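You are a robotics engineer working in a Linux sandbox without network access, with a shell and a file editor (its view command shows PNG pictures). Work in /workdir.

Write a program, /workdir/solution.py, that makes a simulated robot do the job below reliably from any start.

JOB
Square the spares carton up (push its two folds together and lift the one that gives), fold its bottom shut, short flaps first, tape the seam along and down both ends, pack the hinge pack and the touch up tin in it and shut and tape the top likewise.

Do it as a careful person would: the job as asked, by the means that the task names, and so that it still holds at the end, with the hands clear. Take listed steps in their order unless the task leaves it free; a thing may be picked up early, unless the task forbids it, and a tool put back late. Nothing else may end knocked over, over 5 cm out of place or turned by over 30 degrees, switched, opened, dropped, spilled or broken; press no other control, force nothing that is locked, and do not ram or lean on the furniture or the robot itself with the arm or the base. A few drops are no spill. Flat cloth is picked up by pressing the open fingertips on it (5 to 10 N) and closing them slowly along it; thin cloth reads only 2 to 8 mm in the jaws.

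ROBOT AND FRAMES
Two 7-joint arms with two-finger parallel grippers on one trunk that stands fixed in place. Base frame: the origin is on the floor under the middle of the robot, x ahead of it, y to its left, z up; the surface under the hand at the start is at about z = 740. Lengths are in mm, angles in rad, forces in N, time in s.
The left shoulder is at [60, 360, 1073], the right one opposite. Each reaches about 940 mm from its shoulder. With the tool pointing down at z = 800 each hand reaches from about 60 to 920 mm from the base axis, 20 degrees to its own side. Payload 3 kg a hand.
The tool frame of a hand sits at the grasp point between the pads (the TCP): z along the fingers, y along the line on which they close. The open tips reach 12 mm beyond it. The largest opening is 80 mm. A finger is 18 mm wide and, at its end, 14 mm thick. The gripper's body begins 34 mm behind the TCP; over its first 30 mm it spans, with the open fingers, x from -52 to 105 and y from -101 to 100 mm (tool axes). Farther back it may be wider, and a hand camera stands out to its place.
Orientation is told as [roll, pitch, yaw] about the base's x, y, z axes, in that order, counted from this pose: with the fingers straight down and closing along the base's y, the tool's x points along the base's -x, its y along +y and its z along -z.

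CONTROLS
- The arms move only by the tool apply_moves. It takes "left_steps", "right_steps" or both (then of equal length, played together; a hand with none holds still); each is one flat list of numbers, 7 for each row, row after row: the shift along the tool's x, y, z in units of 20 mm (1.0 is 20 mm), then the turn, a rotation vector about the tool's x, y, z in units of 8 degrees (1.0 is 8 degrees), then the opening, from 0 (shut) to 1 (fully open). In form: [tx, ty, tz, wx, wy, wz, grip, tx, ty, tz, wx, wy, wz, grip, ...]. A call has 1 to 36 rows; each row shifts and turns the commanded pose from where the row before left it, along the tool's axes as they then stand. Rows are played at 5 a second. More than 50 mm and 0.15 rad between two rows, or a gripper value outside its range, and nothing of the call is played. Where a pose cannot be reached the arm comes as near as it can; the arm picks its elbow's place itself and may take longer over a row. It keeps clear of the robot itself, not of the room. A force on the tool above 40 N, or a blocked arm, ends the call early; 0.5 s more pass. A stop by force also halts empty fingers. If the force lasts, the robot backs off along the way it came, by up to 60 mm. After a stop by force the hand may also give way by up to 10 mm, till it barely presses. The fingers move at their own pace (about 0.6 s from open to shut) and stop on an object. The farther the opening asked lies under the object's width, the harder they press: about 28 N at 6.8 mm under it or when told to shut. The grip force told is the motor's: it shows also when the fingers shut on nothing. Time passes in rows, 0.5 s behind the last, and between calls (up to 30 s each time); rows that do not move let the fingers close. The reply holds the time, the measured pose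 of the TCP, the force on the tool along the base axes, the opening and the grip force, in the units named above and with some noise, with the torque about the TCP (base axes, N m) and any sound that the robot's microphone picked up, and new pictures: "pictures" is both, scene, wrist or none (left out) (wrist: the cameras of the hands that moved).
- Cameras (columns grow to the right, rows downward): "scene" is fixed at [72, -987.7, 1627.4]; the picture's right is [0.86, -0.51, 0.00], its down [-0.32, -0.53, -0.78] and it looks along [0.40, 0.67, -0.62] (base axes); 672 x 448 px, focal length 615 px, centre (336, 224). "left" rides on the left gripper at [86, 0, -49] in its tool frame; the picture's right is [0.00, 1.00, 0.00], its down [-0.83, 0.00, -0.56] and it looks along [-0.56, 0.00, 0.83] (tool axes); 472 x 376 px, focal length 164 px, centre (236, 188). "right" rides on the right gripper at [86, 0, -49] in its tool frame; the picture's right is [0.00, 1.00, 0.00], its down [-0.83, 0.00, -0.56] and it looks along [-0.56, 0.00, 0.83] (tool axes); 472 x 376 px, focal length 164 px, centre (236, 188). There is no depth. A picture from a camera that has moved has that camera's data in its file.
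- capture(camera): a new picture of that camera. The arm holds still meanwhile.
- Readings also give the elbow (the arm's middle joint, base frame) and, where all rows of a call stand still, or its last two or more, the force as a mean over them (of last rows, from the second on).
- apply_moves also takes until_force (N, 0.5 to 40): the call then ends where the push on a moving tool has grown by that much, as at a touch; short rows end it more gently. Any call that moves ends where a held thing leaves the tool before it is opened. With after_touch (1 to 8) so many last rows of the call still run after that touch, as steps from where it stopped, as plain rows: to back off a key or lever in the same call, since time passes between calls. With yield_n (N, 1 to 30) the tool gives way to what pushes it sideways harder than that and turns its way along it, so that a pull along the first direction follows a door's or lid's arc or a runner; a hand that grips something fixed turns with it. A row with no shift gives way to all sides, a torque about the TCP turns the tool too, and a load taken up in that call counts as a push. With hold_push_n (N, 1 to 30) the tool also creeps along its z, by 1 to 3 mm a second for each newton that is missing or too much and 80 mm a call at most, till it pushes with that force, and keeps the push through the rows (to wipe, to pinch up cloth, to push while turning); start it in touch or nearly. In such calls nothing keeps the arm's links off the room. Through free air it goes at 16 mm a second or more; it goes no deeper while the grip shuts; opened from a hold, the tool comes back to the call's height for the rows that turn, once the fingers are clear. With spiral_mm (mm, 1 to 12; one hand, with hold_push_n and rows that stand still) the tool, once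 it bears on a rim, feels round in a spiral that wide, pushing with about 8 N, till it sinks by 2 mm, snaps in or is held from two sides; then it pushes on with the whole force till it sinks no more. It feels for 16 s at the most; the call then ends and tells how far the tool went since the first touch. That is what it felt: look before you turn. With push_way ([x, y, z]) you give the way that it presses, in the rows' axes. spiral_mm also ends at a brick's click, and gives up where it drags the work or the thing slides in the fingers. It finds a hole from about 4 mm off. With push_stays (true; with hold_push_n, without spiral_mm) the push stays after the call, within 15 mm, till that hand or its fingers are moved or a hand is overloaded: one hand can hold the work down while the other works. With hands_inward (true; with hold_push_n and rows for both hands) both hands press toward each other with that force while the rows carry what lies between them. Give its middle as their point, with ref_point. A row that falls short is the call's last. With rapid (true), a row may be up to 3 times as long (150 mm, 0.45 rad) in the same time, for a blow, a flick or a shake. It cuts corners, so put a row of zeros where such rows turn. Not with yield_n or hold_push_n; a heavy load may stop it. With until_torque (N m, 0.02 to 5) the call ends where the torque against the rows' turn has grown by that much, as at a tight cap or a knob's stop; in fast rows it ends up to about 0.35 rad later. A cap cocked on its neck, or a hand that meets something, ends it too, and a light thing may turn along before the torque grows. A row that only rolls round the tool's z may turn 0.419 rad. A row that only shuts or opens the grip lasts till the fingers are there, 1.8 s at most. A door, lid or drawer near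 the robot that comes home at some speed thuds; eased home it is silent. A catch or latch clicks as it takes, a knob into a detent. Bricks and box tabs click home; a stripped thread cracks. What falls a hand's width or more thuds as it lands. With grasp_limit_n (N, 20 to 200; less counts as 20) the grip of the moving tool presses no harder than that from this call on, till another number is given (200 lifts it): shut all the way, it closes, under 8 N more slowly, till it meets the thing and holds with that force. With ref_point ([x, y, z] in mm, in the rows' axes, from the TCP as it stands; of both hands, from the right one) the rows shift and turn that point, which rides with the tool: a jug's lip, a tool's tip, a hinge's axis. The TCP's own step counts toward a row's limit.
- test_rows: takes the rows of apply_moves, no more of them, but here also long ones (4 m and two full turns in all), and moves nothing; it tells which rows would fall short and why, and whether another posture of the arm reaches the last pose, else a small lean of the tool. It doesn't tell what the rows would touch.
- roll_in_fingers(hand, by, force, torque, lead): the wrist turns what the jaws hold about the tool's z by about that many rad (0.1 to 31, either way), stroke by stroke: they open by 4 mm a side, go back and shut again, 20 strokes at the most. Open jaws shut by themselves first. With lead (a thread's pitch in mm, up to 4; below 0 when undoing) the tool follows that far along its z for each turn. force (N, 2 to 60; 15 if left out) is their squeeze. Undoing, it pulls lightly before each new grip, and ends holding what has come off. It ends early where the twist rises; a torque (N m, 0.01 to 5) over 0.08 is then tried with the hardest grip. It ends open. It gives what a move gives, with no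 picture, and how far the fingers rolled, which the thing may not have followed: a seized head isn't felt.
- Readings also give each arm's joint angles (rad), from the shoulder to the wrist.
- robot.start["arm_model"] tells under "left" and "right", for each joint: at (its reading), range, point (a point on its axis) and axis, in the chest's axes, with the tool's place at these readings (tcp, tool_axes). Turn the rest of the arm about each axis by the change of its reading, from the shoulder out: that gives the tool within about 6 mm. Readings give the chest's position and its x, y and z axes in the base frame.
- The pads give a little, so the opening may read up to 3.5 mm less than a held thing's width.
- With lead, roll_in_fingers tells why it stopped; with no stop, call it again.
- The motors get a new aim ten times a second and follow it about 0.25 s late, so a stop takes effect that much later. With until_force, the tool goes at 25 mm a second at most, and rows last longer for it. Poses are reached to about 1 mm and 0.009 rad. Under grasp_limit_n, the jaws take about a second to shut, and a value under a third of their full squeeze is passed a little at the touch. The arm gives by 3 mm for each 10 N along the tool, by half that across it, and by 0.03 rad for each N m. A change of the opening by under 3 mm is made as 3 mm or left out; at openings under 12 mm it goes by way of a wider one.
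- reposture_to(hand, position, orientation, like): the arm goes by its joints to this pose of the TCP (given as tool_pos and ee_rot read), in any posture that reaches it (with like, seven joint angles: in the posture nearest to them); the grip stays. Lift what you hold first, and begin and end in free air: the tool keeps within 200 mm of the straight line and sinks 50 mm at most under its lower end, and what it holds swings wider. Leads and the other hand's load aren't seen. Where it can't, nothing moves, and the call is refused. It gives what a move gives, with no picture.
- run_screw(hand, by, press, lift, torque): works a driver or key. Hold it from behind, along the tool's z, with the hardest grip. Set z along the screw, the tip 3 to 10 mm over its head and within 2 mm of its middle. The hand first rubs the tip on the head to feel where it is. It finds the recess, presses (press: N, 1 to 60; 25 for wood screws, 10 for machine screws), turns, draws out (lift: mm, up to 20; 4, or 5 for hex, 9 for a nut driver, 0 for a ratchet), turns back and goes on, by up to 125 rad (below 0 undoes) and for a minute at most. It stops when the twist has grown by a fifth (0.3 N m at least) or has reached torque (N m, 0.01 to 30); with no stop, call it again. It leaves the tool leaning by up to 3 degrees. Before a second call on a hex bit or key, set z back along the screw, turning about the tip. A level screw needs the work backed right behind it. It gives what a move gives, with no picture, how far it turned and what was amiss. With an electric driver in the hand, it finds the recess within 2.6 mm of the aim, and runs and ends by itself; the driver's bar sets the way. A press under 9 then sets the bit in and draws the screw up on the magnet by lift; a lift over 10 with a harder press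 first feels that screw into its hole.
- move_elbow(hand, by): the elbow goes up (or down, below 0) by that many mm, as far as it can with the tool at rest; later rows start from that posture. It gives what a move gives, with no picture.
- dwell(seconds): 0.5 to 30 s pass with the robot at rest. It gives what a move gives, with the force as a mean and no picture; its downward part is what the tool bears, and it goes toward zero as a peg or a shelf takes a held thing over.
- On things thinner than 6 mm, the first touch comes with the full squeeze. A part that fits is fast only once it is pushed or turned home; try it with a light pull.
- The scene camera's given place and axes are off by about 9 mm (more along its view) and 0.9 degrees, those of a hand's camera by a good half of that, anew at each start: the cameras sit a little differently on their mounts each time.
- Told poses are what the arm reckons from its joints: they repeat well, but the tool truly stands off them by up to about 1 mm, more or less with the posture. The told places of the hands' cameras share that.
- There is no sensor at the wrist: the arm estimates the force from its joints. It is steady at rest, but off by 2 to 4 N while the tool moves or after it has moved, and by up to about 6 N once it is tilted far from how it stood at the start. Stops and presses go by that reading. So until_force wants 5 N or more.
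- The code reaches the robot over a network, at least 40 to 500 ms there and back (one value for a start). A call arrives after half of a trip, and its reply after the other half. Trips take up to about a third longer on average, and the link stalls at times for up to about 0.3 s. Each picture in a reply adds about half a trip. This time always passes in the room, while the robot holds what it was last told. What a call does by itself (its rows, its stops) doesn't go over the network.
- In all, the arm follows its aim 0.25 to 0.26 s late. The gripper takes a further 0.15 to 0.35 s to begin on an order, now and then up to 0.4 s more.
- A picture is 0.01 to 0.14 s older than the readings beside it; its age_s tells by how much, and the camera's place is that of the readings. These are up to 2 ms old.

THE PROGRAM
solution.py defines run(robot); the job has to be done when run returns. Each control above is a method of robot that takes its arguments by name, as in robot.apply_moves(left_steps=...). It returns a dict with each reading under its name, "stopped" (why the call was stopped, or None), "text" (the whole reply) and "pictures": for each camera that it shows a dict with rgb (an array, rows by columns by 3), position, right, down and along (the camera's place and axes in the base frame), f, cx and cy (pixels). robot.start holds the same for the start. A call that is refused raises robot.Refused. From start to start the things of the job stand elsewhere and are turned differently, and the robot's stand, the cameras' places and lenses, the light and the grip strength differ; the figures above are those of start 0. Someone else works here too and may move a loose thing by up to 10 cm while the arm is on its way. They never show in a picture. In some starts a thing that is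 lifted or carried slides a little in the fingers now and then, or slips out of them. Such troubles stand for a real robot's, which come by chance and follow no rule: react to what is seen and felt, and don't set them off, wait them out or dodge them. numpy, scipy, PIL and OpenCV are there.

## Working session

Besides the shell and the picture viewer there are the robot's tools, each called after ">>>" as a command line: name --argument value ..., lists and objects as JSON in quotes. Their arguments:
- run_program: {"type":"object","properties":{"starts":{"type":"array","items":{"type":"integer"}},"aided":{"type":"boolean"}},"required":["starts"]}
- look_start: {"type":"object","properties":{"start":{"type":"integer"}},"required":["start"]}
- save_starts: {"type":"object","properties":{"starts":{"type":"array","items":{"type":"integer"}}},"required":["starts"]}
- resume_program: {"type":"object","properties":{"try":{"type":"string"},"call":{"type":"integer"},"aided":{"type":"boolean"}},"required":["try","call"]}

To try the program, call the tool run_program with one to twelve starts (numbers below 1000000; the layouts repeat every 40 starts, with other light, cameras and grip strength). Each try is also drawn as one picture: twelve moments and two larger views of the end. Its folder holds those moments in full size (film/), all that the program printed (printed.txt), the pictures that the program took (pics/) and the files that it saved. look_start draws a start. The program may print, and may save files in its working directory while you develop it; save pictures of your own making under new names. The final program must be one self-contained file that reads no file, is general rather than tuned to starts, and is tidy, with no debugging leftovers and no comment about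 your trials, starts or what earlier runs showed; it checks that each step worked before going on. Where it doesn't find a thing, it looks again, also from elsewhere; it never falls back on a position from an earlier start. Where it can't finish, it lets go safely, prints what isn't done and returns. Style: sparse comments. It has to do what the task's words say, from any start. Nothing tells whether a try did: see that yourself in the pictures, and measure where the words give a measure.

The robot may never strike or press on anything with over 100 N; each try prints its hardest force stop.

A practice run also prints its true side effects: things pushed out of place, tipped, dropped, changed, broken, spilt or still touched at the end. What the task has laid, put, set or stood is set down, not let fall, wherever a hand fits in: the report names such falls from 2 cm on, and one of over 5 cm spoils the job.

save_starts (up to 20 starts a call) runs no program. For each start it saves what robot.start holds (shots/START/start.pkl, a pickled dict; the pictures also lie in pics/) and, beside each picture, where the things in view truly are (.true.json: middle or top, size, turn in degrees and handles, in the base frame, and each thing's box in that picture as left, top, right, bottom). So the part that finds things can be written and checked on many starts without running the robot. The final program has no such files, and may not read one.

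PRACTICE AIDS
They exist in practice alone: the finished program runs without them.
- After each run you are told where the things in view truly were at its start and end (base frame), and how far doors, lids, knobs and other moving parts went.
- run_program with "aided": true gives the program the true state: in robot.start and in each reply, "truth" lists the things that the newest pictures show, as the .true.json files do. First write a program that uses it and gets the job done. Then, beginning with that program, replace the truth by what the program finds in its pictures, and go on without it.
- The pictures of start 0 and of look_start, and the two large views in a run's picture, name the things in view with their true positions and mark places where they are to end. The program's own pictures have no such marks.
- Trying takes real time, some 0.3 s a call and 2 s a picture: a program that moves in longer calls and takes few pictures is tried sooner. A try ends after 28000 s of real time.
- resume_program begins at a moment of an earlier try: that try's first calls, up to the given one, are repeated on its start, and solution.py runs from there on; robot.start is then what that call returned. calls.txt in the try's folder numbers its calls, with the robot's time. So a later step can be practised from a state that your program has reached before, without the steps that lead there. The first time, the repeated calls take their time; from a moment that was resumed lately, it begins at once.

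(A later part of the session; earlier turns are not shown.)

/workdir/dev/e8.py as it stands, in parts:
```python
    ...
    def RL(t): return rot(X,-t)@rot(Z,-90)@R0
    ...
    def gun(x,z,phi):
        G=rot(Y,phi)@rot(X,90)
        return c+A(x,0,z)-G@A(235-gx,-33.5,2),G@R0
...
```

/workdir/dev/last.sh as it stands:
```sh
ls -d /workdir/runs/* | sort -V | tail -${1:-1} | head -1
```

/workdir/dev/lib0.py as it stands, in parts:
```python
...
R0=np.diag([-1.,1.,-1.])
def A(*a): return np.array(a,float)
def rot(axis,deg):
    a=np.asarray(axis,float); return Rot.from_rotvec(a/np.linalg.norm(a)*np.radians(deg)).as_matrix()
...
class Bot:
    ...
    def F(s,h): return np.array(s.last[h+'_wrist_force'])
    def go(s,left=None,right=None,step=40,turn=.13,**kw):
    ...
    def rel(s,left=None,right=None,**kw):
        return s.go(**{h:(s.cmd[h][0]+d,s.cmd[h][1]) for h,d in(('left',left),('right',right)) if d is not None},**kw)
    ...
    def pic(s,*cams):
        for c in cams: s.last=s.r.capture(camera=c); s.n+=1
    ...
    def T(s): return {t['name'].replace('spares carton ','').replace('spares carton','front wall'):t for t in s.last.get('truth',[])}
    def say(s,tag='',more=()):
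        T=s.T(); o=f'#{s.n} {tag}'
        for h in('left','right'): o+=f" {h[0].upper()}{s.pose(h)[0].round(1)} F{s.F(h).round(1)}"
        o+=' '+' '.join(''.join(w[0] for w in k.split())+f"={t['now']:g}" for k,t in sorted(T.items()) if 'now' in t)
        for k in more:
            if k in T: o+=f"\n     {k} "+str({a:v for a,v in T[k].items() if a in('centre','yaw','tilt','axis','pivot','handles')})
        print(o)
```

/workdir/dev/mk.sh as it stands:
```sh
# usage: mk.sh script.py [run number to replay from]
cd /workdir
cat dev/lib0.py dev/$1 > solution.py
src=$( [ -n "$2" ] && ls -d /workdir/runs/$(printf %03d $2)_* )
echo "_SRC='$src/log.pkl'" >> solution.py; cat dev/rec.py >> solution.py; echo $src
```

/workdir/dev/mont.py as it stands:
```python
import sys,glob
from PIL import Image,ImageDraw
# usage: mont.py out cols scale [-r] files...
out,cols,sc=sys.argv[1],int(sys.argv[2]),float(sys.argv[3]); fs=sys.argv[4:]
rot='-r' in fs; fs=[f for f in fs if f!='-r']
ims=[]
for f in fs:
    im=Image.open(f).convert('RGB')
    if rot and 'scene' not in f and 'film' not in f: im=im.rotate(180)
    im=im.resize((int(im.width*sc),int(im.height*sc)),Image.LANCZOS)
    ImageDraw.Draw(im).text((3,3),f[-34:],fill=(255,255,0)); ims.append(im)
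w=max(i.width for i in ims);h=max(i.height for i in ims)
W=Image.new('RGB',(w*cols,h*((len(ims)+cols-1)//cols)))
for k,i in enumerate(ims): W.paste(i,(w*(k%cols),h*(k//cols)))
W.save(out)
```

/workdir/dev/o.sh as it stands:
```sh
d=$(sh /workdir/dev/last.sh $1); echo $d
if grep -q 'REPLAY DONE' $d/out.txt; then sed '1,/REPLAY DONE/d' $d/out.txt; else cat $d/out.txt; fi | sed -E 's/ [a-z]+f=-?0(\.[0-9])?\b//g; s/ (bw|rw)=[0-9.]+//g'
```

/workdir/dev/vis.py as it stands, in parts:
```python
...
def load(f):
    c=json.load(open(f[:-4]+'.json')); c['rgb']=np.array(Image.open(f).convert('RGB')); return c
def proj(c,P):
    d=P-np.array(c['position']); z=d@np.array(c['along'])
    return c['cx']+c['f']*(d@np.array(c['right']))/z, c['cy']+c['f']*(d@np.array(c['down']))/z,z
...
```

>>> resume_program --try "020_start36" --call 67 --aided true

```text
start 36: the program ran to its end; ended at 213 s after 24 calls; force stops 0; side effects: spares carton back bottom is still touched; spares gun is still touched; picture: runs/022_start36/film.png
truly, at the start (base frame, mm): spares carton middle [650.0, 40.0, 742.0], turned -90.0 degrees; hinge pack middle [604.0, 305.0, 760.0], turned -20.0 degrees; spares carton inside top [608.0, 40.0, 813.0], turned -90.0 degrees; touch up tin middle [780.0, 295.0, 769.0], turned -169.0 degrees; spares carton back bottom flap middle [566.0, -100.0, 751.0], turned to 0.0 degrees (shut 90.0, open 0.0); spares carton back wall middle [650.0, -100.0, 751.0], turned to 178.0 degrees (shut 90.0, open 0.0); thumb screw middle [535.0, 610.0, 758.0], turned -90.0 degrees; spares carton front bottom flap middle [566.0, 40.0, 742.0], turned to 0.0 degrees (shut 90.0, open 0.0); spares carton back top flap middle [734.0, -100.0, 751.0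], turned to 0.0 degrees (shut 90.0, open 0.0); spares carton left bottom flap middle [570.0, 70.0, 748.0], turned to 0.0 degrees (shut 90.0, open 0.0); spares carton left wall middle [650.0, 70.0, 748.0], turned to 2.0 degrees (shut 90.0, open 0.0); blue tape gun middle [659.0, -346.0, 769.0], turned 10.0 degrees; fault current switch middle [635.0, 640.0, 778.0], turned -90.0 degrees; spares carton front top flap middle [734.0, 40.0, 742.0], turned to 0.0 degrees (shut 90.0, open 0.0); spares carton left top flap middle [730.0, 70.0, 748.0], turned to 0.0 degrees (shut 90.0, open 0.0); circuit breaker middle [635.0, 575.0, 778.0], turned -90.0 degrees
truly, at the end (base frame, mm): hinge pack middle [604.0, 305.0, 760.0], turned -20.0 degrees; touch up tin middle [780.0, 295.0, 769.0], turned -169.0 degrees; spares carton back bottom flap middle [606.0, 18.0, 907.0], turned to 90.3 degrees (shut 90.0, open 0.0); blue tape gun middle [321.0, -26.0, 965.0], turned -1.0 degrees; spares carton back wall middle [603.0, 53.0, 859.0], turned to 90.2 degrees (shut 90.0, open 0.0); spares carton left bottom flap middle [543.0, -24.0, 903.0], turned to 90.0 degrees (shut 90.0, open 0.0); spares carton front bottom flap middle [611.0, -55.0, 907.0], turned to 90.3 degrees (shut 90.0, open 0.0); spares carton left wall middle [507.0, -26.0, 859.0], turned to 89.8 degrees (shut 90.0, open 0.0); spares carton back top flap middle [603.0, 54.0, 775.0], turned to -0.7 degrees (shut 90.0, open 0.0); spares carton left top flap middle [507.0, -26.0, 779.0], turned to 0.0 degrees (shut 90.0, open 0.0); spares carton leaflet middle [989.0, -40.0, 873.0], turned -90.0 degrees
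truly, parts that move: spares carton back bottom flap turns from 90 (shut) to 0 (open) degrees: 0 at the start, 0 to 90.3 on the way, 90.3 at the end; spares carton back wall turns from 90 (shut) to 0 (open) degrees: 178 at the start, 90.1 to 178 on the way, 90.2 at the end; spares carton front bottom flap turns from 90 (shut) to 0 (open) degrees: 0 at the start, 0 to 90.3 on the way, 90.3 at the end; spares carton back top flap turns from 90 (shut) to 0 (open) degrees: 0 at the start, -2.3 to 0.3 on the way, -0.7 at the end; spares carton left bottom flap turns from 90 (shut) to 0 (open) degrees: 0 at the start, 0 to 90 on the way, 90 at the end; spares carton left wall turns from 90 (shut) to 0 (open) degrees: 2 at the start, 2 to 89.9 on the way, 89.8 at the end; spares carton front top flap turns from 90 (shut) to 0 (open) degrees: 0 at the start, -0.1 to 0.8 on the way, 0.7 at the end; spares carton left top flap turns from 90 (shut) to 0 (open) degrees: 0 at the start, 0 to 0 on the way, 0 at the end
```

```bash
cd /workdir; sh dev/o.sh; d=$(sh dev/last.sh); python3 dev/mont.py v/a.png 3 .8 -r $(ls $d/pics/*.png | tail -9 | head -6)
```

```text
/workdir/runs/022_start36
gun 22.0 40.8
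#72 far L[526.4 -23.9 927.7] F[ 1.  -2.3 10.4] R[ 795.4  -21.4 1035.9] F[ 0.   0.4 -3.8] bbf=82.6 fbf=81.6 lbf=89.2 lw=89.9 rbf=89.2
#73 hold L[526.3 -23.7 923.7] F[-0.3 -2.   9.1] R[ 795.3  -21.1 1035.8] F[ 0.6  0.3 -4.6] bbf=90.1 fbf=90 lbf=89.7 lw=89.9 rbf=89.7
  [74] heard: rip
#74 touch L[525.7 -22.9 923.4] F[-1.5  0.3 11.3] R[ 775.2  -21.4 1037.4] F[ 4.5 -0.2 -4.4] bbf=90 btf=-2.3 fbf=90 lbf=89.7 lw=89.8 rbf=89.7
     front wall {'centre': [600.0, -98.0, 859.0], 'yaw': 0.0, 'tilt': 90}
  [75] heard: rip
#75 up L[525.5 -23.  923.4] F[-1.7  0.2 11. ] R[ 775.5  -22.  1061.1] F[ 4.6  0.1 -4. ] bbf=90 btf=-2.3 fbf=90 lbf=89.7 lw=89.8 rbf=89.7
  [76] heard: rip
#76 up L[526.2 -23.  923.3] F[ 0.  -0.9 10.7] R[ 775.   -22.1 1086.5] F[ 3.3  0.3 -3.4] bbf=90 btf=-2.3 fbf=90 lbf=89.7 lw=89.8 rbf=89.7
  [77] heard: rip
#77 corner L[526.2 -23.  923.3] F[ 0.1 -0.5 11. ] R[ 767.6  -21.5 1094.2] F[ 1.5  1.  -3.8] bbf=90 btf=-2.3 fbf=90 lbf=89.7 lw=89.8 rbf=89.7
  [78] heard: rip
#78 top L[526.2 -22.9 923.1] F[ 0.5 -0.7 10.7] R[ 718.9  -21.2 1100.7] F[ 1.2 -0.6  3.5] bbf=90.3 btf=-2.3 fbf=90.3 lbf=90 lw=89.8 rbf=90
  [79] heard: rip, rip
#79 top L[526.2 -22.9 923.1] F[-0.6 -0.1 11.2] R[ 662.3  -21.5 1104.5] F[-0.1 -1.1  5.5] bbf=90.3 btf=-2.3 fbf=90.3 lbf=90 lw=89.8 rbf=90
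     front wall {'centre': [600.0, -98.0, 859.0], 'yaw': 0.0, 'tilt': 90}
#81 left off L[526.1 -22.5 983.5] F[-0.3 -1.4 -2.4] R[ 662.6  -21.  1104.5] F[0.5 0.  5.5] bbf=90.3 btf=-1.7 fbf=90.3 lbf=90 lw=89.8 rbf=90
#83 side L[578.5  32.4 923.6] F[-4.7  0.1 11.7] R[ 662.2  -20.7 1104.4] F[-0.5 -0.9  4.3] bbf=90.3 btf=-1 fbf=90.3 lbf=90 lw=89.8 rbf=90
  [84] heard: rip, rip
#84 top L[578.6  32.3 923.6] F[-4.7  0.4 12. ] R[ 537.7  -21.8 1104.7] F[ 1.4 -1.3  5.8] bbf=90.3 btf=-1.1 fbf=90.3 lbf=90 lw=89.8 rbf=90
  [85] heard: rip, rip, rip
#85 top L[578.6  32.3 923.6] F[-3.8  0.2 11. ] R[ 342.5  -22.7 1024.8] F[-2.8 -0.3  1. ] bbf=90.3 btf=-1.1 fbf=90.3 lbf=90 lw=89.8 rbf=90
#86 corner L[578.6  32.3 923.6] F[-3.6 -0.1 11.4] R[ 335.1  -22.5 1018.7] F[-3.8 -1.1  3. ] bbf=90.3 btf=-1.1 fbf=90.3 lbf=90 lw=89.8 rbf=90
#87 down L[581.7  33.3 923.8] F[ 3.1 -0.3  9.6] R[336.7 -23.3 992.4] F[-0.2 -0.1 -3.6] bbf=90.3 fbf=90.3 lbf=90 lw=89.8 rbf=90
#88 down L[581.7  33.2 923.7] F[ 2.8 -0.2  9.9] R[336.9 -23.1 968. ] F[ 0.3  0.2 -3.8] bbf=90.3 fbf=90.3 lbf=90 lw=89.8 rbf=90
#89 away L[581.7  33.2 923.7] F[2.7 0.2 9.5] R[326.5 -23.  967.7] F[ 0.2  0.1 -3.8] bbf=90.3 fbf=90.3 lbf=90 lw=89.8 rbf=90
#90 away L[581.7  33.2 923.7] F[ 3.  -0.4  9.1] R[306.2 -23.  968.4] F[ 0.6 -1.  -3.9] bbf=90.3 fbf=90.3 lbf=90 lw=89.8 rbf=90
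#91 away L[581.7  33.1 923.7] F[ 2.7 -0.3  8.9] R[276.1 -23.6 967.9] F[ 0.9 -0.9 -3.8] bbf=90.3 fbf=90.3 lbf=90 lw=89.8 rbf=90
```

View /workdir/v/a.png

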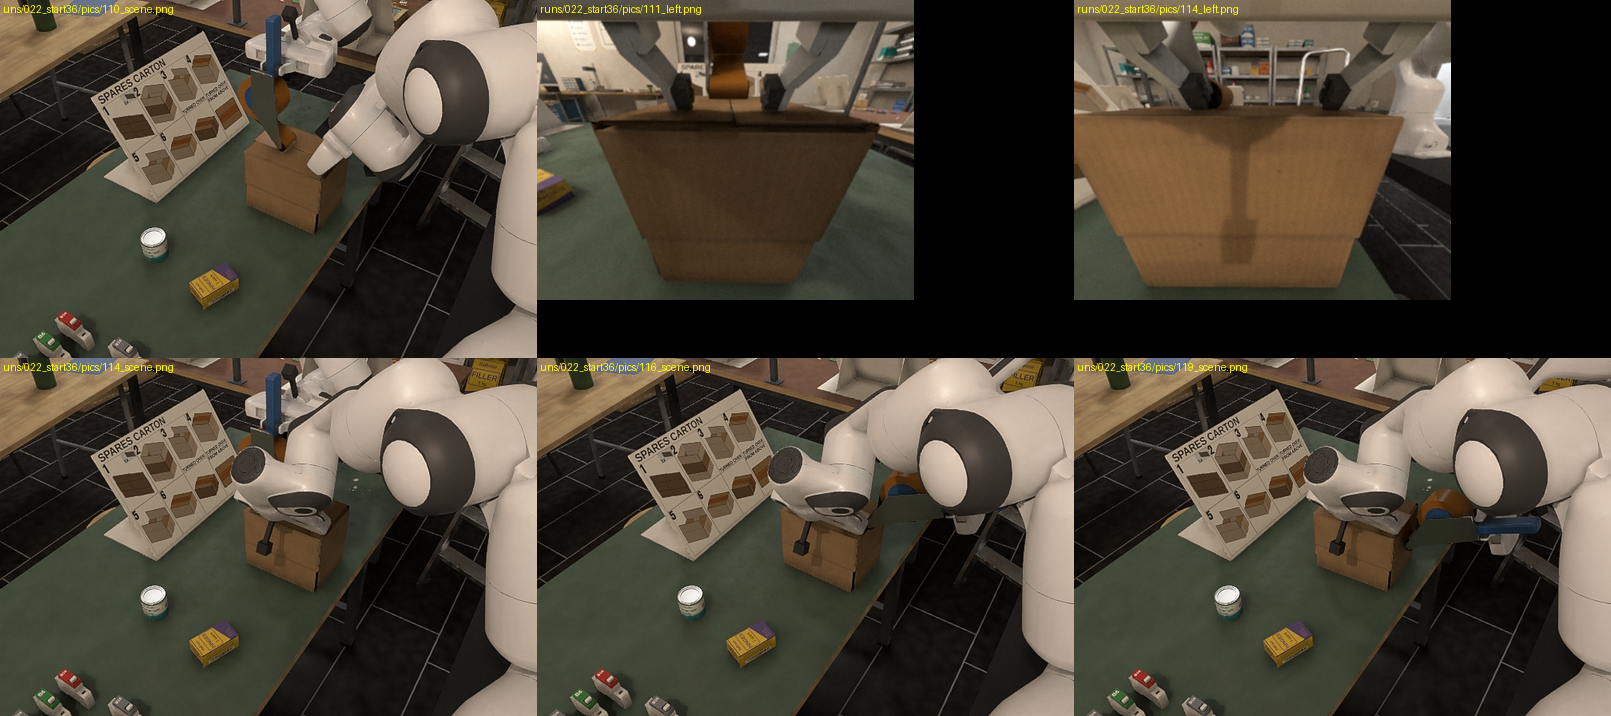

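```bash
cd /workdir
cat dev/e8.py > dev/e9.py; cat >> dev/e9.py <<'E'
    b.pic('left','scene')
    w=A(*b.T()['left wall']['centre']); c=A(w[0]+101.75,w[1],c[2]); print(c)
    b.go(right=gun(-135,-12,25),step=10)
    for x in range(-128,-112,2):
        r=b.go(right=gun(x,-12,25),step=2); b.say(f'x{x}',['left wall'])
        if 'rip' in r['text'].replace('grip',''): break
    x+=2
    for z in range(-16,-90,-6):
        b.go(right=gun(x,z,25),step=3); b.say(f'z{z}')
    b.go(right=gun(-160,-60,25),step=5); b.say('away',['left wall'])
    b.rel(left=60*Z,step=10)
    p,R=gun(-160,100,25)
    b.go(right=[(p,R),(p+A(150,-350,0),R)],left=[(c+A(0,120,120),RL(10)),(c+A(0,60,90),RL(-10))],pictures='both')
    b.go(left=(c+A(-170,0,50),rot(Z,90)@RL(10)),pictures='wrist')
    b.go(left=[(c+A(0,100,100),RL(0)),(c+A(150,30,40),rot(Z,-70)@RL(0))],pictures='wrist')
E
sh dev/mk.sh e9.py 22
```

```text
/workdir/runs/022_start36
```

>>> resume_program --try "022_start36" --call 91 --aided true

```text
start 36: the program ran to its end; ended at 253 s after 29 calls; force stops 0; side effects: spares gun is still touched; picture: runs/023_start36/film.png
truly, at the start (base frame, mm): spares carton middle [650.0, 40.0, 742.0], turned -90.0 degrees; hinge pack middle [604.0, 305.0, 760.0], turned -20.0 degrees; spares carton inside top [608.0, 40.0, 813.0], turned -90.0 degrees; touch up tin middle [780.0, 295.0, 769.0], turned -169.0 degrees; spares carton back bottom flap middle [566.0, -100.0, 751.0], turned to 0.0 degrees (shut 90.0, open 0.0); spares carton back wall middle [650.0, -100.0, 751.0], turned to 178.0 degrees (shut 90.0, open 0.0); thumb screw middle [535.0, 610.0, 758.0], turned -90.0 degrees; spares carton front bottom flap middle [566.0, 40.0, 742.0],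 turned to 0.0 degrees (shut 90.0, open 0.0); spares carton back top flap middle [734.0, -100.0, 751.0], turned to 0.0 degrees (shut 90.0, open 0.0); spares carton left bottom flap middle [570.0, 70.0, 748.0], turned to 0.0 degrees (shut 90.0, open 0.0); spares carton left wall middle [650.0, 70.0, 748.0], turned to 2.0 degrees (shut 90.0, open 0.0); blue tape gun middle [659.0, -346.0, 769.0], turned 10.0 degrees; fault current switch middle [635.0, 640.0, 778.0], turned -90.0 degrees; spares carton front top flap middle [734.0, 40.0, 742.0], turned to 0.0 degrees (shut 90.0, open 0.0); spares carton left top flap middle [730.0, 70.0, 748.0], turned to 0.0 degrees (shut 90.0, open 0.0); circuit breaker middle [635.0, 575.0, 778.0], turned -90.0 degrees
truly, at the end (base frame, mm): spares carton middle [613.0, -90.0, 859.0], turned 4.0 degrees; hinge pack middle [604.0, 305.0, 760.0], turned -20.0 degrees; spares carton inside top [607.0, -18.0, 901.0], turned 4.0 degrees; touch up tin middle [780.0, 295.0, 769.0], turned -169.0 degrees; blue tape gun middle [492.0, -379.0, 1114.0], turned -1.0 degrees; spares carton right bottom flap middle [673.0, -13.0, 903.0], turned to 89.9 degrees (shut 90.0, open 0.0); spares carton right wall middle [709.0, -10.0, 859.0], turned to 89.8 degrees (shut 90.0, open 0.0); spares carton back bottom flap middle [605.0, 18.0, 907.0], turned to 90.3 degrees (shut 90.0, open 0.0); spares carton front bottom flap middle [610.0, -54.0, 907.0], turned to 90.2 degrees (shut 90.0, open 0.0); spares carton right top flap middle [709.0, -10.0, 779.0], turned to 0.0 degrees (shut 90.0, open 0.0); spares carton back wall middle [602.0, 53.0, 859.0], turned to 90.2 degrees (shut 90.0, open 0.0); spares carton left bottom flap middle [541.0, -23.0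, 903.0], turned to 89.9 degrees (shut 90.0, open 0.0); spares carton back top flap middle [602.0, 54.0, 775.0], turned to -0.4 degrees (shut 90.0, open 0.0); spares carton front top flap middle [613.0, -89.0, 775.0], turned to 0.6 degrees (shut 90.0, open 0.0); spares carton leaflet middle [989.0, -40.0, 873.0], turned -90.0 degrees; spares carton left wall middle [506.0, -26.0, 859.0], turned to 89.8 degrees (shut 90.0, open 0.0)
truly, parts that move: spares carton back bottom flap turns from 90 (shut) to 0 (open) degrees: 0 at the start, 0 to 90.3 on the way, 90.3 at the end; spares carton back wall turns from 90 (shut) to 0 (open) degrees: 178 at the start, 90.1 to 178 on the way, 90.2 at the end; spares carton front bottom flap turns from 90 (shut) to 0 (open) degrees: 0 at the start, 0 to 90.3 on the way, 90.2 at the end; spares carton back top flap turns from 90 (shut) to 0 (open) degrees: 0 at the start, -2.3 to 0.3 on the way, -0.4 at the end; spares carton left bottom flap turns from 90 (shut) to 0 (open) degrees: 0 at the start, 0 to 90 on the way, 89.9 at the end; spares carton left wall turns from 90 (shut) to 0 (open) degrees: 2 at the start, 2 to 89.9 on the way, 89.8 at the end; spares carton front top flap turns from 90 (shut) to 0 (open) degrees: 0 at the start, 0 to 3.5 on the way, 0.6 at the end; spares carton left top flap turns from 90 (shut) to 0 (open) degrees: 0 at the start, 0 to 0 on the way, 0 at the end
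```

```bash
cd /workdir; sh dev/o.sh | sed -E 's/ bbf.*//; s/, .axis.*//'; d=$(sh dev/last.sh); python3 dev/mont.py v/a.png 3 1.3 -r $(ls $d/pics/*left.png | tail -3)
```

```text
/workdir/runs/023_start36
#91 away L[581.7  33.1 923.7] F[ 2.7 -0.3  8.9] R[276.1 -23.6 967.9] F[ 0.9 -0.9 -3.8]
[608.75 -26.   908.75]
#95 x-128 L[581.4  33.4 923.4] F[ 2.7 -0.2  9.3] R[ 327.3  -27.  1006.1] F[ 0.4 -1.  -4.3]
     left wall {'centre': [507.0, -26.0, 859.0]
#96 x-126 L[581.4  33.4 923.4] F[ 2.9 -0.1  9.7] R[ 329.   -27.1 1006.1] F[ 0.6 -0.5 -4.5]
     left wall {'centre': [507.0, -26.0, 859.0]
#97 x-124 L[581.4  33.4 923.4] F[ 2.9 -0.3  9.6] R[ 330.8  -26.7 1005.6] F[ 0.6 -0.6 -4.1]
     left wall {'centre': [507.0, -26.0, 859.0]
#98 x-122 L[581.4  33.4 923.4] F[ 2.6 -0.1  9.8] R[ 332.3  -26.9 1006. ] F[ 0.6 -0.5 -3.9]
     left wall {'centre': [507.0, -26.0, 859.0]
#99 x-120 L[581.4  33.4 923.4] F[ 2.8 -0.5  9.4] R[ 334.6  -26.7 1005.1] F[ 0.5  0.2 -3.6]
     left wall {'centre': [507.0, -26.0, 859.0]
#100 x-118 L[581.4  33.4 923.4] F[ 2.5 -0.3 10. ] R[ 336.7  -26.5 1005.4] F[ 0.2  0.1 -4.6]
     left wall {'centre': [507.0, -26.0, 859.0]
#101 x-116 L[581.4  33.4 923.4] F[ 2.7 -0.3  9.6] R[ 338.6  -26.8 1006.1] F[-0.2 -0.3 -4.8]
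     left wall {'centre': [507.0, -26.0, 859.0]
#102 x-114 L[581.2  33.4 923.5] F[ 2.5 -0.2  9.8] R[ 340.8  -26.5 1006. ] F[-0.5 -1.1 -4.5]
     left wall {'centre': [507.0, -26.0, 859.0]
#103 z-16 L[581.3  33.4 923.4] F[3.  0.1 9.6] R[ 342.9  -26.4 1001.3] F[-0.9 -0.9 -4. ]
#104 z-22 L[581.3  33.4 923.4] F[ 2.7 -0.2  9.7] R[342.6 -26.2 995.8] F[-1.1 -0.3 -4.2]
#105 z-28 L[581.3  33.4 923.4] F[2.8 0.1 9.6] R[342.5 -26.8 989.2] F[ 0.2  0.  -3.6]
#106 z-34 L[581.3  33.4 923.4] F[ 2.2 -0.2  9.9] R[342.8 -26.3 983.7] F[ 0.  -0.7 -4.1]
#107 z-40 L[581.3  33.4 923.4] F[ 2.3  0.1 10.2] R[342.9 -27.  977.7] F[ 0.6 -0.6 -4.5]
#108 z-46 L[581.3  33.4 923.4] F[ 2.4 -0.1  9.9] R[342.9 -26.9 972.1] F[ 0.2 -1.4 -4.4]
#109 z-52 L[581.3  33.4 923.4] F[ 2.9 -0.1  9.5] R[343.5 -26.7 965.4] F[-0.7  0.7 -4.1]
#110 z-58 L[581.3  33.4 923.4] F[ 2.5 -0.1  9.9] R[343.4 -26.3 959.6] F[-1.5 -0.3 -3.4]
#111 z-64 L[581.3  33.4 923.4] F[ 1.8  0.2 10.7] R[343.3 -26.6 953.3] F[-1.2 -0.3 -4. ]
#112 z-70 L[581.3  33.4 923.4] F[ 1.7  0.3 10.2] R[343.7 -26.5 947.6] F[-2.3 -0.4 -4. ]
#113 z-76 L[581.2  33.4 923.4] F[ 2.2 -0.1  9.9] R[343.4 -26.2 941.7] F[-2.9 -0.6 -3.3]
#114 z-82 L[581.2  33.4 923.4] F[ 2.6 -0.3  9.8] R[343.3 -26.2 935.4] F[-3.8 -0.2 -4.2]
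#115 z-88 L[581.2  33.4 923.4] F[2.5 0.2 9.8] R[343.  -26.5 929.9] F[-2.4 -0.5 -3.6]
#116 away L[581.2  33.4 923.4] F[ 2.5 -0.3  9.4] R[295.8 -26.5 957. ] F[ 0.2 -0.6 -3.7]
     left wall {'centre': [507.0, -26.0, 859.0]
  [118] heard: snap
```

View /workdir/v/a.png

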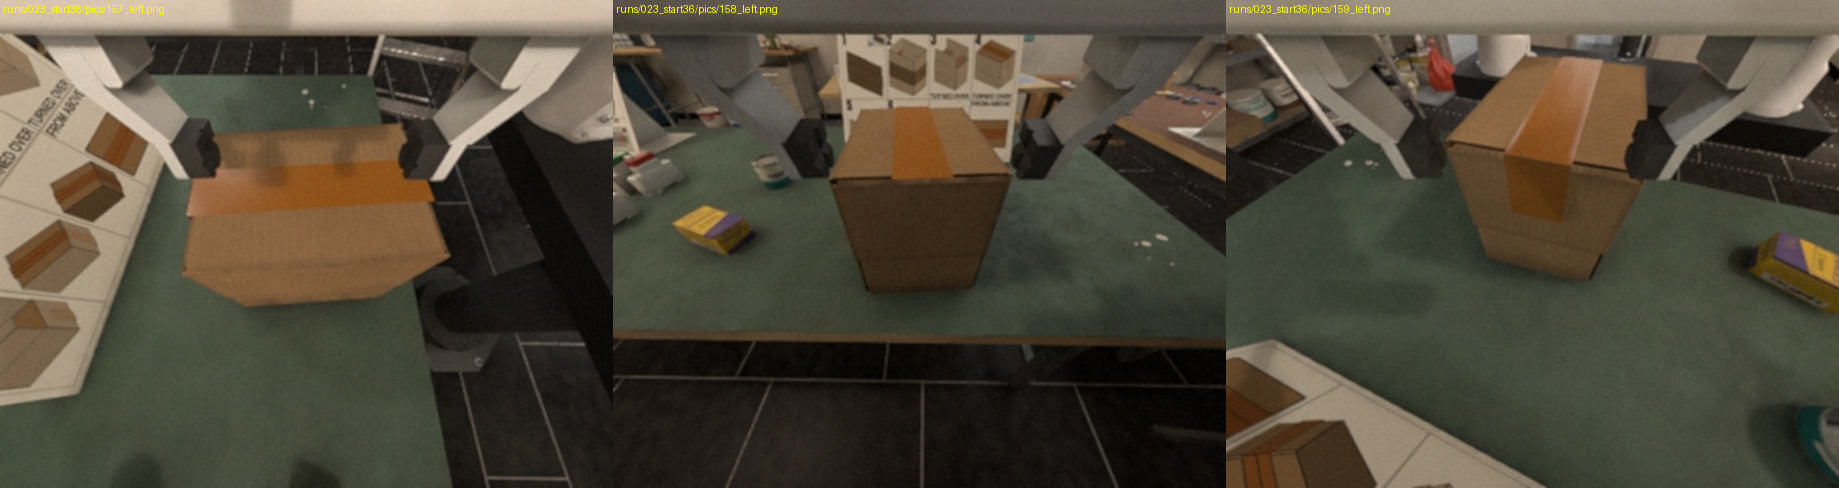

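```bash
cd /workdir; python3 - <<'E'
e=open('dev/e9.py').read()
head=e[:e.index("    x+=2\n")]
open('dev/e10.py','w').write(head+'''    for x in range(-112,-100,1):
        r=b.go(right=gun(x,-12,35),step=2); b.say(f'x{x}',['left wall'])
        if 'heard' in r['text']: break
    x+=1
    for z in range(-18,-80,-8):
        b.go(right=gun(x,z,35),step=3); b.say(f'z{z}')
    b.go(right=gun(-130,-74,35),step=5); b.say('away',['left wall'])
    b.rel(left=60*Z,step=10)
    Rc=rot(X,-56)@rot(Z,-90)@R0
    b.go(left=[(c+A(0,190,100),RL(35)),(c+A(-135,150,-55)-Rc@A(86,0,-49),Rc)],pictures='wrist')
    for x,z,phi in((-140,-74,20),(-140,-74,5),(-140,-74,-10),(-170,-74,-10),(-200,-74,0),(-230,-74,0),(-260,-50,20)):
        r=b.go(right=gun(x,z,phi),step=10,pictures='wrist'); b.say(f'{x} {z} {phi}'); b.pic('left')
        if 'heard' in r['text']: break
''')
E
sh dev/mk.sh e10.py 23
```

```text
/workdir/runs/023_start36
```

>>> resume_program --try "023_start36" --call 102 --aided true

```text
start 36: the program ran to its end; ended at 251 s after 20 calls; force stops 0; side effects: spares gun is still touched; picture: runs/024_start36/film.png
truly, at the start (base frame, mm): spares carton middle [650.0, 40.0, 742.0], turned -90.0 degrees; hinge pack middle [604.0, 305.0, 760.0], turned -20.0 degrees; spares carton inside top [608.0, 40.0, 813.0], turned -90.0 degrees; touch up tin middle [780.0, 295.0, 769.0], turned -169.0 degrees; spares carton back bottom flap middle [566.0, -100.0, 751.0], turned to 0.0 degrees (shut 90.0, open 0.0); spares carton back wall middle [650.0, -100.0, 751.0], turned to 178.0 degrees (shut 90.0, open 0.0); thumb screw middle [535.0, 610.0, 758.0], turned -90.0 degrees; spares carton front bottom flap middle [566.0, 40.0, 742.0], turned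 to 0.0 degrees (shut 90.0, open 0.0); spares carton back top flap middle [734.0, -100.0, 751.0], turned to 0.0 degrees (shut 90.0, open 0.0); spares carton left bottom flap middle [570.0, 70.0, 748.0], turned to 0.0 degrees (shut 90.0, open 0.0); spares carton left wall middle [650.0, 70.0, 748.0], turned to 2.0 degrees (shut 90.0, open 0.0); blue tape gun middle [659.0, -346.0, 769.0], turned 10.0 degrees; fault current switch middle [635.0, 640.0, 778.0], turned -90.0 degrees; spares carton front top flap middle [734.0, 40.0, 742.0], turned to 0.0 degrees (shut 90.0, open 0.0); spares carton left top flap middle [730.0, 70.0, 748.0], turned to 0.0 degrees (shut 90.0, open 0.0); circuit breaker middle [635.0, 575.0, 778.0], turned -90.0 degrees
truly, at the end (base frame, mm): hinge pack middle [604.0, 305.0, 760.0], turned -20.0 degrees; touch up tin middle [780.0, 295.0, 769.0], turned -169.0 degrees; blue tape gun middle [330.0, -29.0, 898.0], turned -1.0 degrees; spares carton left wall middle [503.0, -57.0, 859.0], turned to 89.8 degrees (shut 90.0, open 0.0); spares carton back wall middle [595.0, 27.0, 859.0], turned to 90.2 degrees (shut 90.0, open 0.0); spares carton back bottom flap middle [599.0, -8.0, 907.0], turned to 90.2 degrees (shut 90.0, open 0.0); spares carton left top flap middle [503.0, -57.0, 779.0], turned to 0.0 degrees (shut 90.0, open 0.0); spares carton back top flap middle [594.0, 28.0, 775.0], turned to -1.4 degrees (shut 90.0, open 0.0); spares carton front bottom flap middle [609.0, -80.0, 907.0], turned to 90.2 degrees (shut 90.0, open 0.0); spares carton right bottom flap middle [670.0, -35.0, 903.0], turned to 89.9 degrees (shut 90.0, open 0.0)
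truly, parts that move: spares carton back bottom flap turns from 90 (shut) to 0 (open) degrees: 0 at the start, 0 to 90.3 on the way, 90.2 at the end; spares carton back wall turns from 90 (shut) to 0 (open) degrees: 178 at the start, 90.2 to 178 on the way, 90.2 at the end; spares carton front bottom flap turns from 90 (shut) to 0 (open) degrees: 0 at the start, 0 to 90.3 on the way, 90.2 at the end; spares carton back top flap turns from 90 (shut) to 0 (open) degrees: 0 at the start, -1.4 to 0 on the way, -1.4 at the end; spares carton left bottom flap turns from 90 (shut) to 0 (open) degrees: 0 at the start, 0 to 90 on the way, 89.9 at the end; spares carton left wall turns from 90 (shut) to 0 (open) degrees: 2 at the start, 2 to 89.8 on the way, 89.8 at the end; spares carton front top flap turns from 90 (shut) to 0 (open) degrees: 0 at the start, 0 to 0 on the way, 0 at the end; spares carton left top flap turns from 90 (shut) to 0 (open) degrees: 0 at the start, 0 to 0 on the way, 0 at the end
CRASH
```

```bash
cd /workdir; sh dev/o.sh | sed -E 's/ bbf.*//; s/, .axis.*//'; d=$(sh dev/last.sh); ls $d/pics/*left.png; python3 dev/mont.py v/a.png 2 1.7 -r $(ls $d/pics/*left.png | sed -n '2p;$p')
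```

```text
/workdir/runs/024_start36
#102 x-114 L[581.2  33.4 923.5] F[ 2.5 -0.2  9.8] R[ 340.8  -26.5 1006. ] F[-0.5 -1.1 -4.5]
     left wall {'centre': [507.0, -26.0, 859.0]
#103 x-112 L[581.3  33.4 923.4] F[ 2.1  0.4 10. ] R[ 363.9  -26.9 1030.1] F[ 0.8 -0.2 -4.2]
     left wall {'centre': [507.0, -26.0, 859.0]
#104 x-111 L[581.3  33.4 923.4] F[ 2.1 -0.1  9.7] R[ 364.3  -26.4 1030.9] F[-0.1 -0.4 -4.1]
     left wall {'centre': [507.0, -26.0, 859.0]
#105 x-110 L[581.3  33.4 923.4] F[2.5 0.  9.6] R[ 365.3  -26.6 1031.1] F[-2.  -0.5 -4. ]
     left wall {'centre': [507.0, -26.0, 859.0]
#106 x-109 L[581.3  33.4 923.4] F[2.3 0.2 9.8] R[ 365.8  -27.  1029.9] F[-2.8 -0.3 -3.7]
     left wall {'centre': [507.0, -26.0, 859.0]
  [107] heard: rip
#107 x-108 L[581.3  33.4 923.4] F[2.5 0.1 9.5] R[ 366.8  -26.5 1029.9] F[-4.8  0.  -3.5]
     left wall {'centre': [507.0, -26.0, 859.0]
  [108] heard: rip
#108 z-18 L[581.3  33.4 923.4] F[ 2.8 -0.2  9.2] R[ 367.   -26.1 1024.7] F[-5.4 -1.6 -3.4]
#109 z-26 L[581.3  33.4 923.4] F[ 2.7 -0.4  9.5] R[ 367.4  -26.6 1016.5] F[-6.8 -0.6 -2.8]
#110 z-34 L[581.3  33.4 923.4] F[2.9 0.1 9.2] R[ 367.   -26.  1008.7] F[-6.3 -0.7 -3.5]
  [111] heard: rip
#111 z-42 L[581.3  33.4 923.4] F[ 2.7 -0.1  9.6] R[ 367.1  -26.9 1000.6] F[-6.1  0.  -3.4]
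#112 z-50 L[581.3  33.4 923.4] F[ 2.3 -0.3  9.7] R[367.  -26.4 992.6] F[-5.5 -0.5 -2.9]
#113 z-58 L[581.3  33.4 923.4] F[ 2.6 -0.2  9.5] R[366.7 -26.5 985.1] F[-5.5 -0.8 -2.2]
#114 z-66 L[581.3  33.4 923.4] F[ 2.6 -0.1  9.6] R[366.9 -26.8 976.3] F[-5.4 -1.2 -2.6]
#115 z-74 L[581.3  33.4 923.4] F[2.5 0.  9.5] R[366.8 -26.7 969.3] F[-4.8 -1.1 -3.2]
#116 away L[581.3  33.4 923.4] F[2.3 0.1 9.3] R[345.6 -26.2 969.1] F[-0.3 -2.3 -3.7]
     left wall {'centre': [507.0, -26.0, 859.0]
#119 -140 -74 20 L[472.5  35.5 898.6] F[-1.4  0.6 -4.2] R[304.5 -26.5 930.2] F[ 0.1 -0.5 -2.7]
#121 -140 -74 5 L[472.6  35.4 898.6] F[-1.   0.5 -4.2] R[286.8 -27.2 885.5] F[ 1.7  0.6 -3.2]
Traceback (most recent call last):
  File "solution.py", line 257, in run
    try: _run(_Rec(robot,_SRC))
         ~~~~^^^^^^^^^^^^^^^^^^
  File "solution.py", line 219, in run
    r=b.go(right=gun(x,z,phi),step=10,pictures='wrist'); b.say(f'{x} {z} {phi}'); b.pic('left')
  File "solution.py", line 41, in go
    assert low>737,f'{h} would hit the table {low} {p}'
           ^^^^^^^
AssertionError: right would hit the table 732.3303038946214 [280.74 -24.   835.62]
/workdir/runs/024_start36/pics/159_left.png
/workdir/runs/024_start36/pics/162_left.png
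/workdir/runs/024_start36/pics/164_left.png
```

View /workdir/v/a.png

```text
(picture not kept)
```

```bash
cd /workdir
sed -i 's/(-140,-74,-10),(-170,-74,-10),(-200,-74,0),(-230,-74,0),(-260,-50,20))/(-140,-60,35),(-160,-60,35),(-180,-60,40),(-200,-60,45),(-220,-60,50),(-240,-60,55),(-260,-60,60),(-260,0,60),(-260,60,60),(-260,120,60))/' dev/e10.py; sh dev/mk.sh e10.py 24
python3 - <<'E'
import sys; sys.path.insert(0,'dev')
from vis import *; from lib0 import *
import glob
fs=sorted(glob.glob('runs/0[01]*/pics/*right.png'))
o=A(570,-379,769);G=rot(Z,10);ims=[]
best=[]
for f in fs:
    c=load(f); u,v,z=proj(c,o+G@A(235,-30,0))
    if 20<u<450 and 20<v<360 and z>0 and '36' in f: best.append((z,f))
print(sorted(best)[:5])
for f in sorted(glob.glob('runs/01[12]*/pics/*left.png')): print(f)
E
```

```text
/workdir/runs/024_start36
[(np.float64(241.14840027105012), 'runs/011_start36/pics/005_right.png'), (np.float64(257.6978463442428), 'runs/011_start36/pics/001_right.png'), (np.float64(479.8458130851737), 'runs/005_start36/pics/000_right.png'), (np.float64(479.8458130851737), 'runs/006_start36/pics/000_right.png'), (np.float64(479.8458130851737), 'runs/007_start36/pics/000_right.png')]
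runs/011_start36/pics/000_left.png
runs/011_start36/pics/001_left.png
runs/011_start36/pics/010_left.png
runs/011_start36/pics/019_left.png
runs/012_start36/pics/026_left.png
runs/012_start36/pics/029_left.png
runs/012_start36/pics/031_left.png
runs/012_start36/pics/037_left.png
runs/012_start36/pics/042_left.png
runs/012_start36/pics/044_left.png
runs/012_start36/pics/049_left.png
runs/012_start36/pics/054_left.png
runs/012_start36/pics/057_left.png
runs/012_start36/pics/061_left.png
runs/012_start36/pics/066_left.png
runs/012_start36/pics/069_left.png
```

>>> resume_program --try "024_start36" --call 122 --aided true

```text
start 36: the program ran to its end; ended at 259 s after 11 calls; force stops 0; side effects: spares gun is still touched; picture: runs/025_start36/film.png
truly, at the start (base frame, mm): spares carton middle [650.0, 40.0, 742.0], turned -90.0 degrees; hinge pack middle [604.0, 305.0, 760.0], turned -20.0 degrees; spares carton inside top [608.0, 40.0, 813.0], turned -90.0 degrees; touch up tin middle [780.0, 295.0, 769.0], turned -169.0 degrees; spares carton back bottom flap middle [566.0, -100.0, 751.0], turned to 0.0 degrees (shut 90.0, open 0.0); spares carton back wall middle [650.0, -100.0, 751.0], turned to 178.0 degrees (shut 90.0, open 0.0); thumb screw middle [535.0, 610.0, 758.0], turned -90.0 degrees; spares carton front bottom flap middle [566.0, 40.0, 742.0], turned to 0.0 degrees (shut 90.0, open 0.0); spares carton back top flap middle [734.0, -100.0, 751.0], turned to 0.0 degrees (shut 90.0, open 0.0); spares carton left bottom flap middle [570.0, 70.0, 748.0], turned to 0.0 degrees (shut 90.0, open 0.0); spares carton left wall middle [650.0, 70.0, 748.0], turned to 2.0 degrees (shut 90.0, open 0.0); blue tape gun middle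 [659.0, -346.0, 769.0], turned 10.0 degrees; fault current switch middle [635.0, 640.0, 778.0], turned -90.0 degrees; spares carton front top flap middle [734.0, 40.0, 742.0], turned to 0.0 degrees (shut 90.0, open 0.0); spares carton left top flap middle [730.0, 70.0, 748.0], turned to 0.0 degrees (shut 90.0, open 0.0); circuit breaker middle [635.0, 575.0, 778.0], turned -90.0 degrees
truly, at the end (base frame, mm): hinge pack middle [604.0, 305.0, 760.0], turned -20.0 degrees; touch up tin middle [780.0, 295.0, 769.0], turned -169.0 degrees; blue tape gun middle [334.0, -30.0, 992.0], turned -1.0 degrees; spares carton left wall middle [503.0, -57.0, 859.0], turned to 89.8 degrees (shut 90.0, open 0.0); spares carton back wall middle [595.0, 27.0, 859.0], turned to 90.2 degrees (shut 90.0, open 0.0); spares carton back bottom flap middle [599.0, -8.0, 907.0], turned to 90.2 degrees (shut 90.0, open 0.0); spares carton left top flap middle [503.0, -57.0, 779.0], turned to 0.0 degrees (shut 90.0, open 0.0); spares carton back top flap middle [594.0, 28.0, 775.0], turned to -1.4 degrees (shut 90.0, open 0.0); spares carton front bottom flap middle [609.0, -80.0, 907.0], turned to 90.2 degrees (shut 90.0, open 0.0); spares carton right bottom flap middle [670.0, -35.0, 903.0], turned to 89.9 degrees (shut 90.0, open 0.0)
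truly, parts that move: spares carton back bottom flap turns from 90 (shut) to 0 (open) degrees: 0 at the start, 0 to 90.3 on the way, 90.2 at the end; spares carton back wall turns from 90 (shut) to 0 (open) degrees: 178 at the start, 90.2 to 178 on the way, 90.2 at the end; spares carton front bottom flap turns from 90 (shut) to 0 (open) degrees: 0 at the start, 0 to 90.3 on the way, 90.2 at the end; spares carton back top flap turns from 90 (shut) to 0 (open) degrees: 0 at the start, -1.4 to 0 on the way, -1.4 at the end; spares carton left bottom flap turns from 90 (shut) to 0 (open) degrees: 0 at the start, 0 to 90 on the way, 89.9 at the end; spares carton left wall turns from 90 (shut) to 0 (open) degrees: 2 at the start, 2 to 89.8 on the way, 89.8 at the end; spares carton front top flap turns from 90 (shut) to 0 (open) degrees: 0 at the start, 0 to 0 on the way, 0 at the end; spares carton left top flap turns from 90 (shut) to 0 (open) degrees: 0 at the start, 0 to 0 on the way, 0 at the end
```

```bash
cd /workdir; sh dev/o.sh | sed -E 's/ bbf.*//; s/, .axis.*//'; d=$(sh dev/last.sh); ls $d/pics/*left.png; python3 dev/mont.py v/a.png 3 1.3 -r $(ls $d/pics/*left.png | sed -n '2p;3p;$p')
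```

```text
/workdir/runs/025_start36
#121 -140 -74 5 L[472.6  35.4 898.6] F[-1.   0.5 -4.2] R[286.8 -27.2 885.5] F[ 1.7  0.6 -3.2]
#123 -140 -60 35 L[472.5  35.3 898.7] F[-1.5  0.8 -4. ] R[334.8 -27.  983.2] F[ 1.1 -0.8 -4.4]
#125 -160 -60 35 L[472.5  35.3 898.6] F[-1.3  0.9 -4.3] R[315.4 -26.9 983.3] F[-0.2 -0.4 -4.1]
#127 -180 -60 40 L[472.7  35.3 898.6] F[-1.2  0.3 -4.4] R[308.  -26.7 994.6] F[ 1.1  0.7 -3.1]
#129 -200 -60 45 L[472.6  35.4 898.6] F[-1.3  0.5 -4.3] R[ 300.4  -27.1 1004.9] F[-0.7  0.2 -3.3]
  [131] heard: snap
#131 -220 -60 50 L[472.5  35.3 898.7] F[-1.2  0.3 -4.5] R[ 294.7  -27.2 1013. ] F[ 1.1 -0.9 -3.2]
/workdir/runs/025_start36/pics/165_left.png
/workdir/runs/025_start36/pics/166_left.png
/workdir/runs/025_start36/pics/168_left.png
/workdir/runs/025_start36/pics/170_left.png
/workdir/runs/025_start36/pics/172_left.png
/workdir/runs/025_start36/pics/174_left.png
/workdir/runs/025_start36/pics/176_left.png
```

View /workdir/v/a.png

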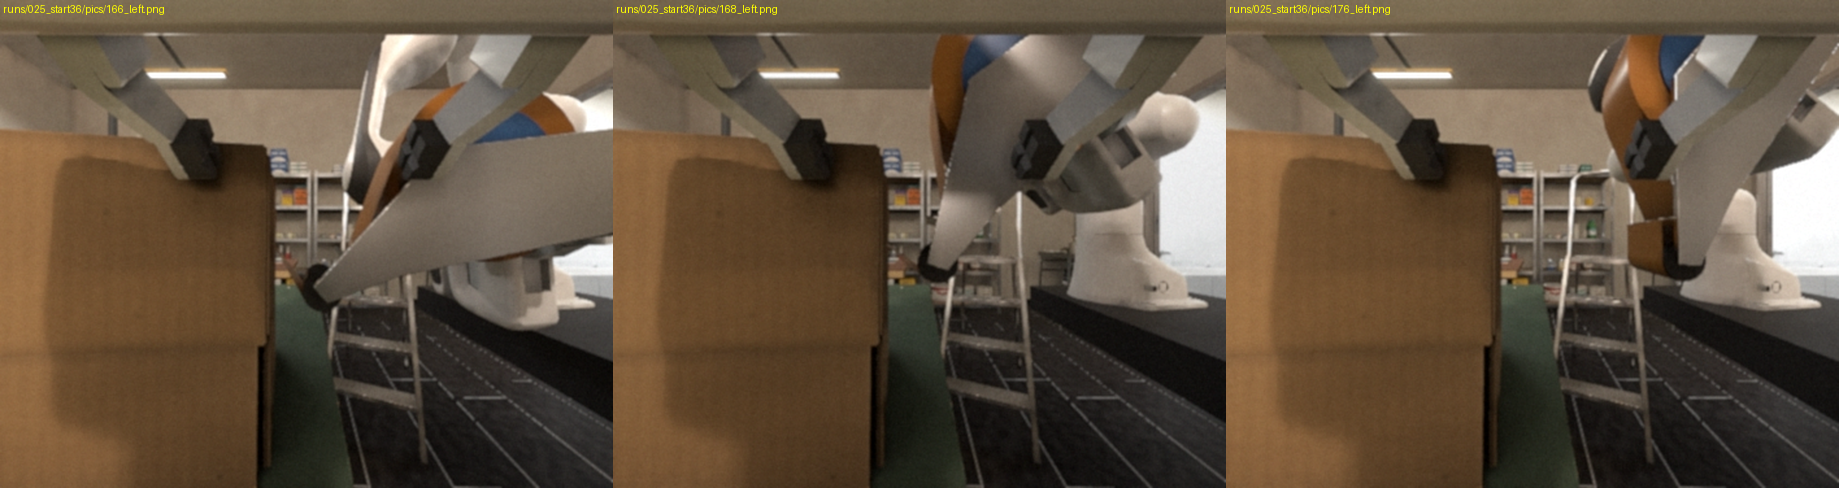

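```bash
cd /workdir; python3 - <<'E'
e=open('dev/e10.py').read()
head=e[:e.index("    b.go(right=gun(-130,-74,35)")].replace("range(-18,-80,-8)","range(-18,-60,-8)")
open('dev/e11.py','w').write(head+'''    for phi in range(39,72,4):
        r=b.go(right=gun(-110,-58,phi),step=5); b.say(f'phi{phi}',['left wall'])
        if 'heard' in r['text'] or b.F('right')[0]<-9: break
''')
E
sh dev/mk.sh e11.py 24
```

```text
/workdir/runs/024_start36
```

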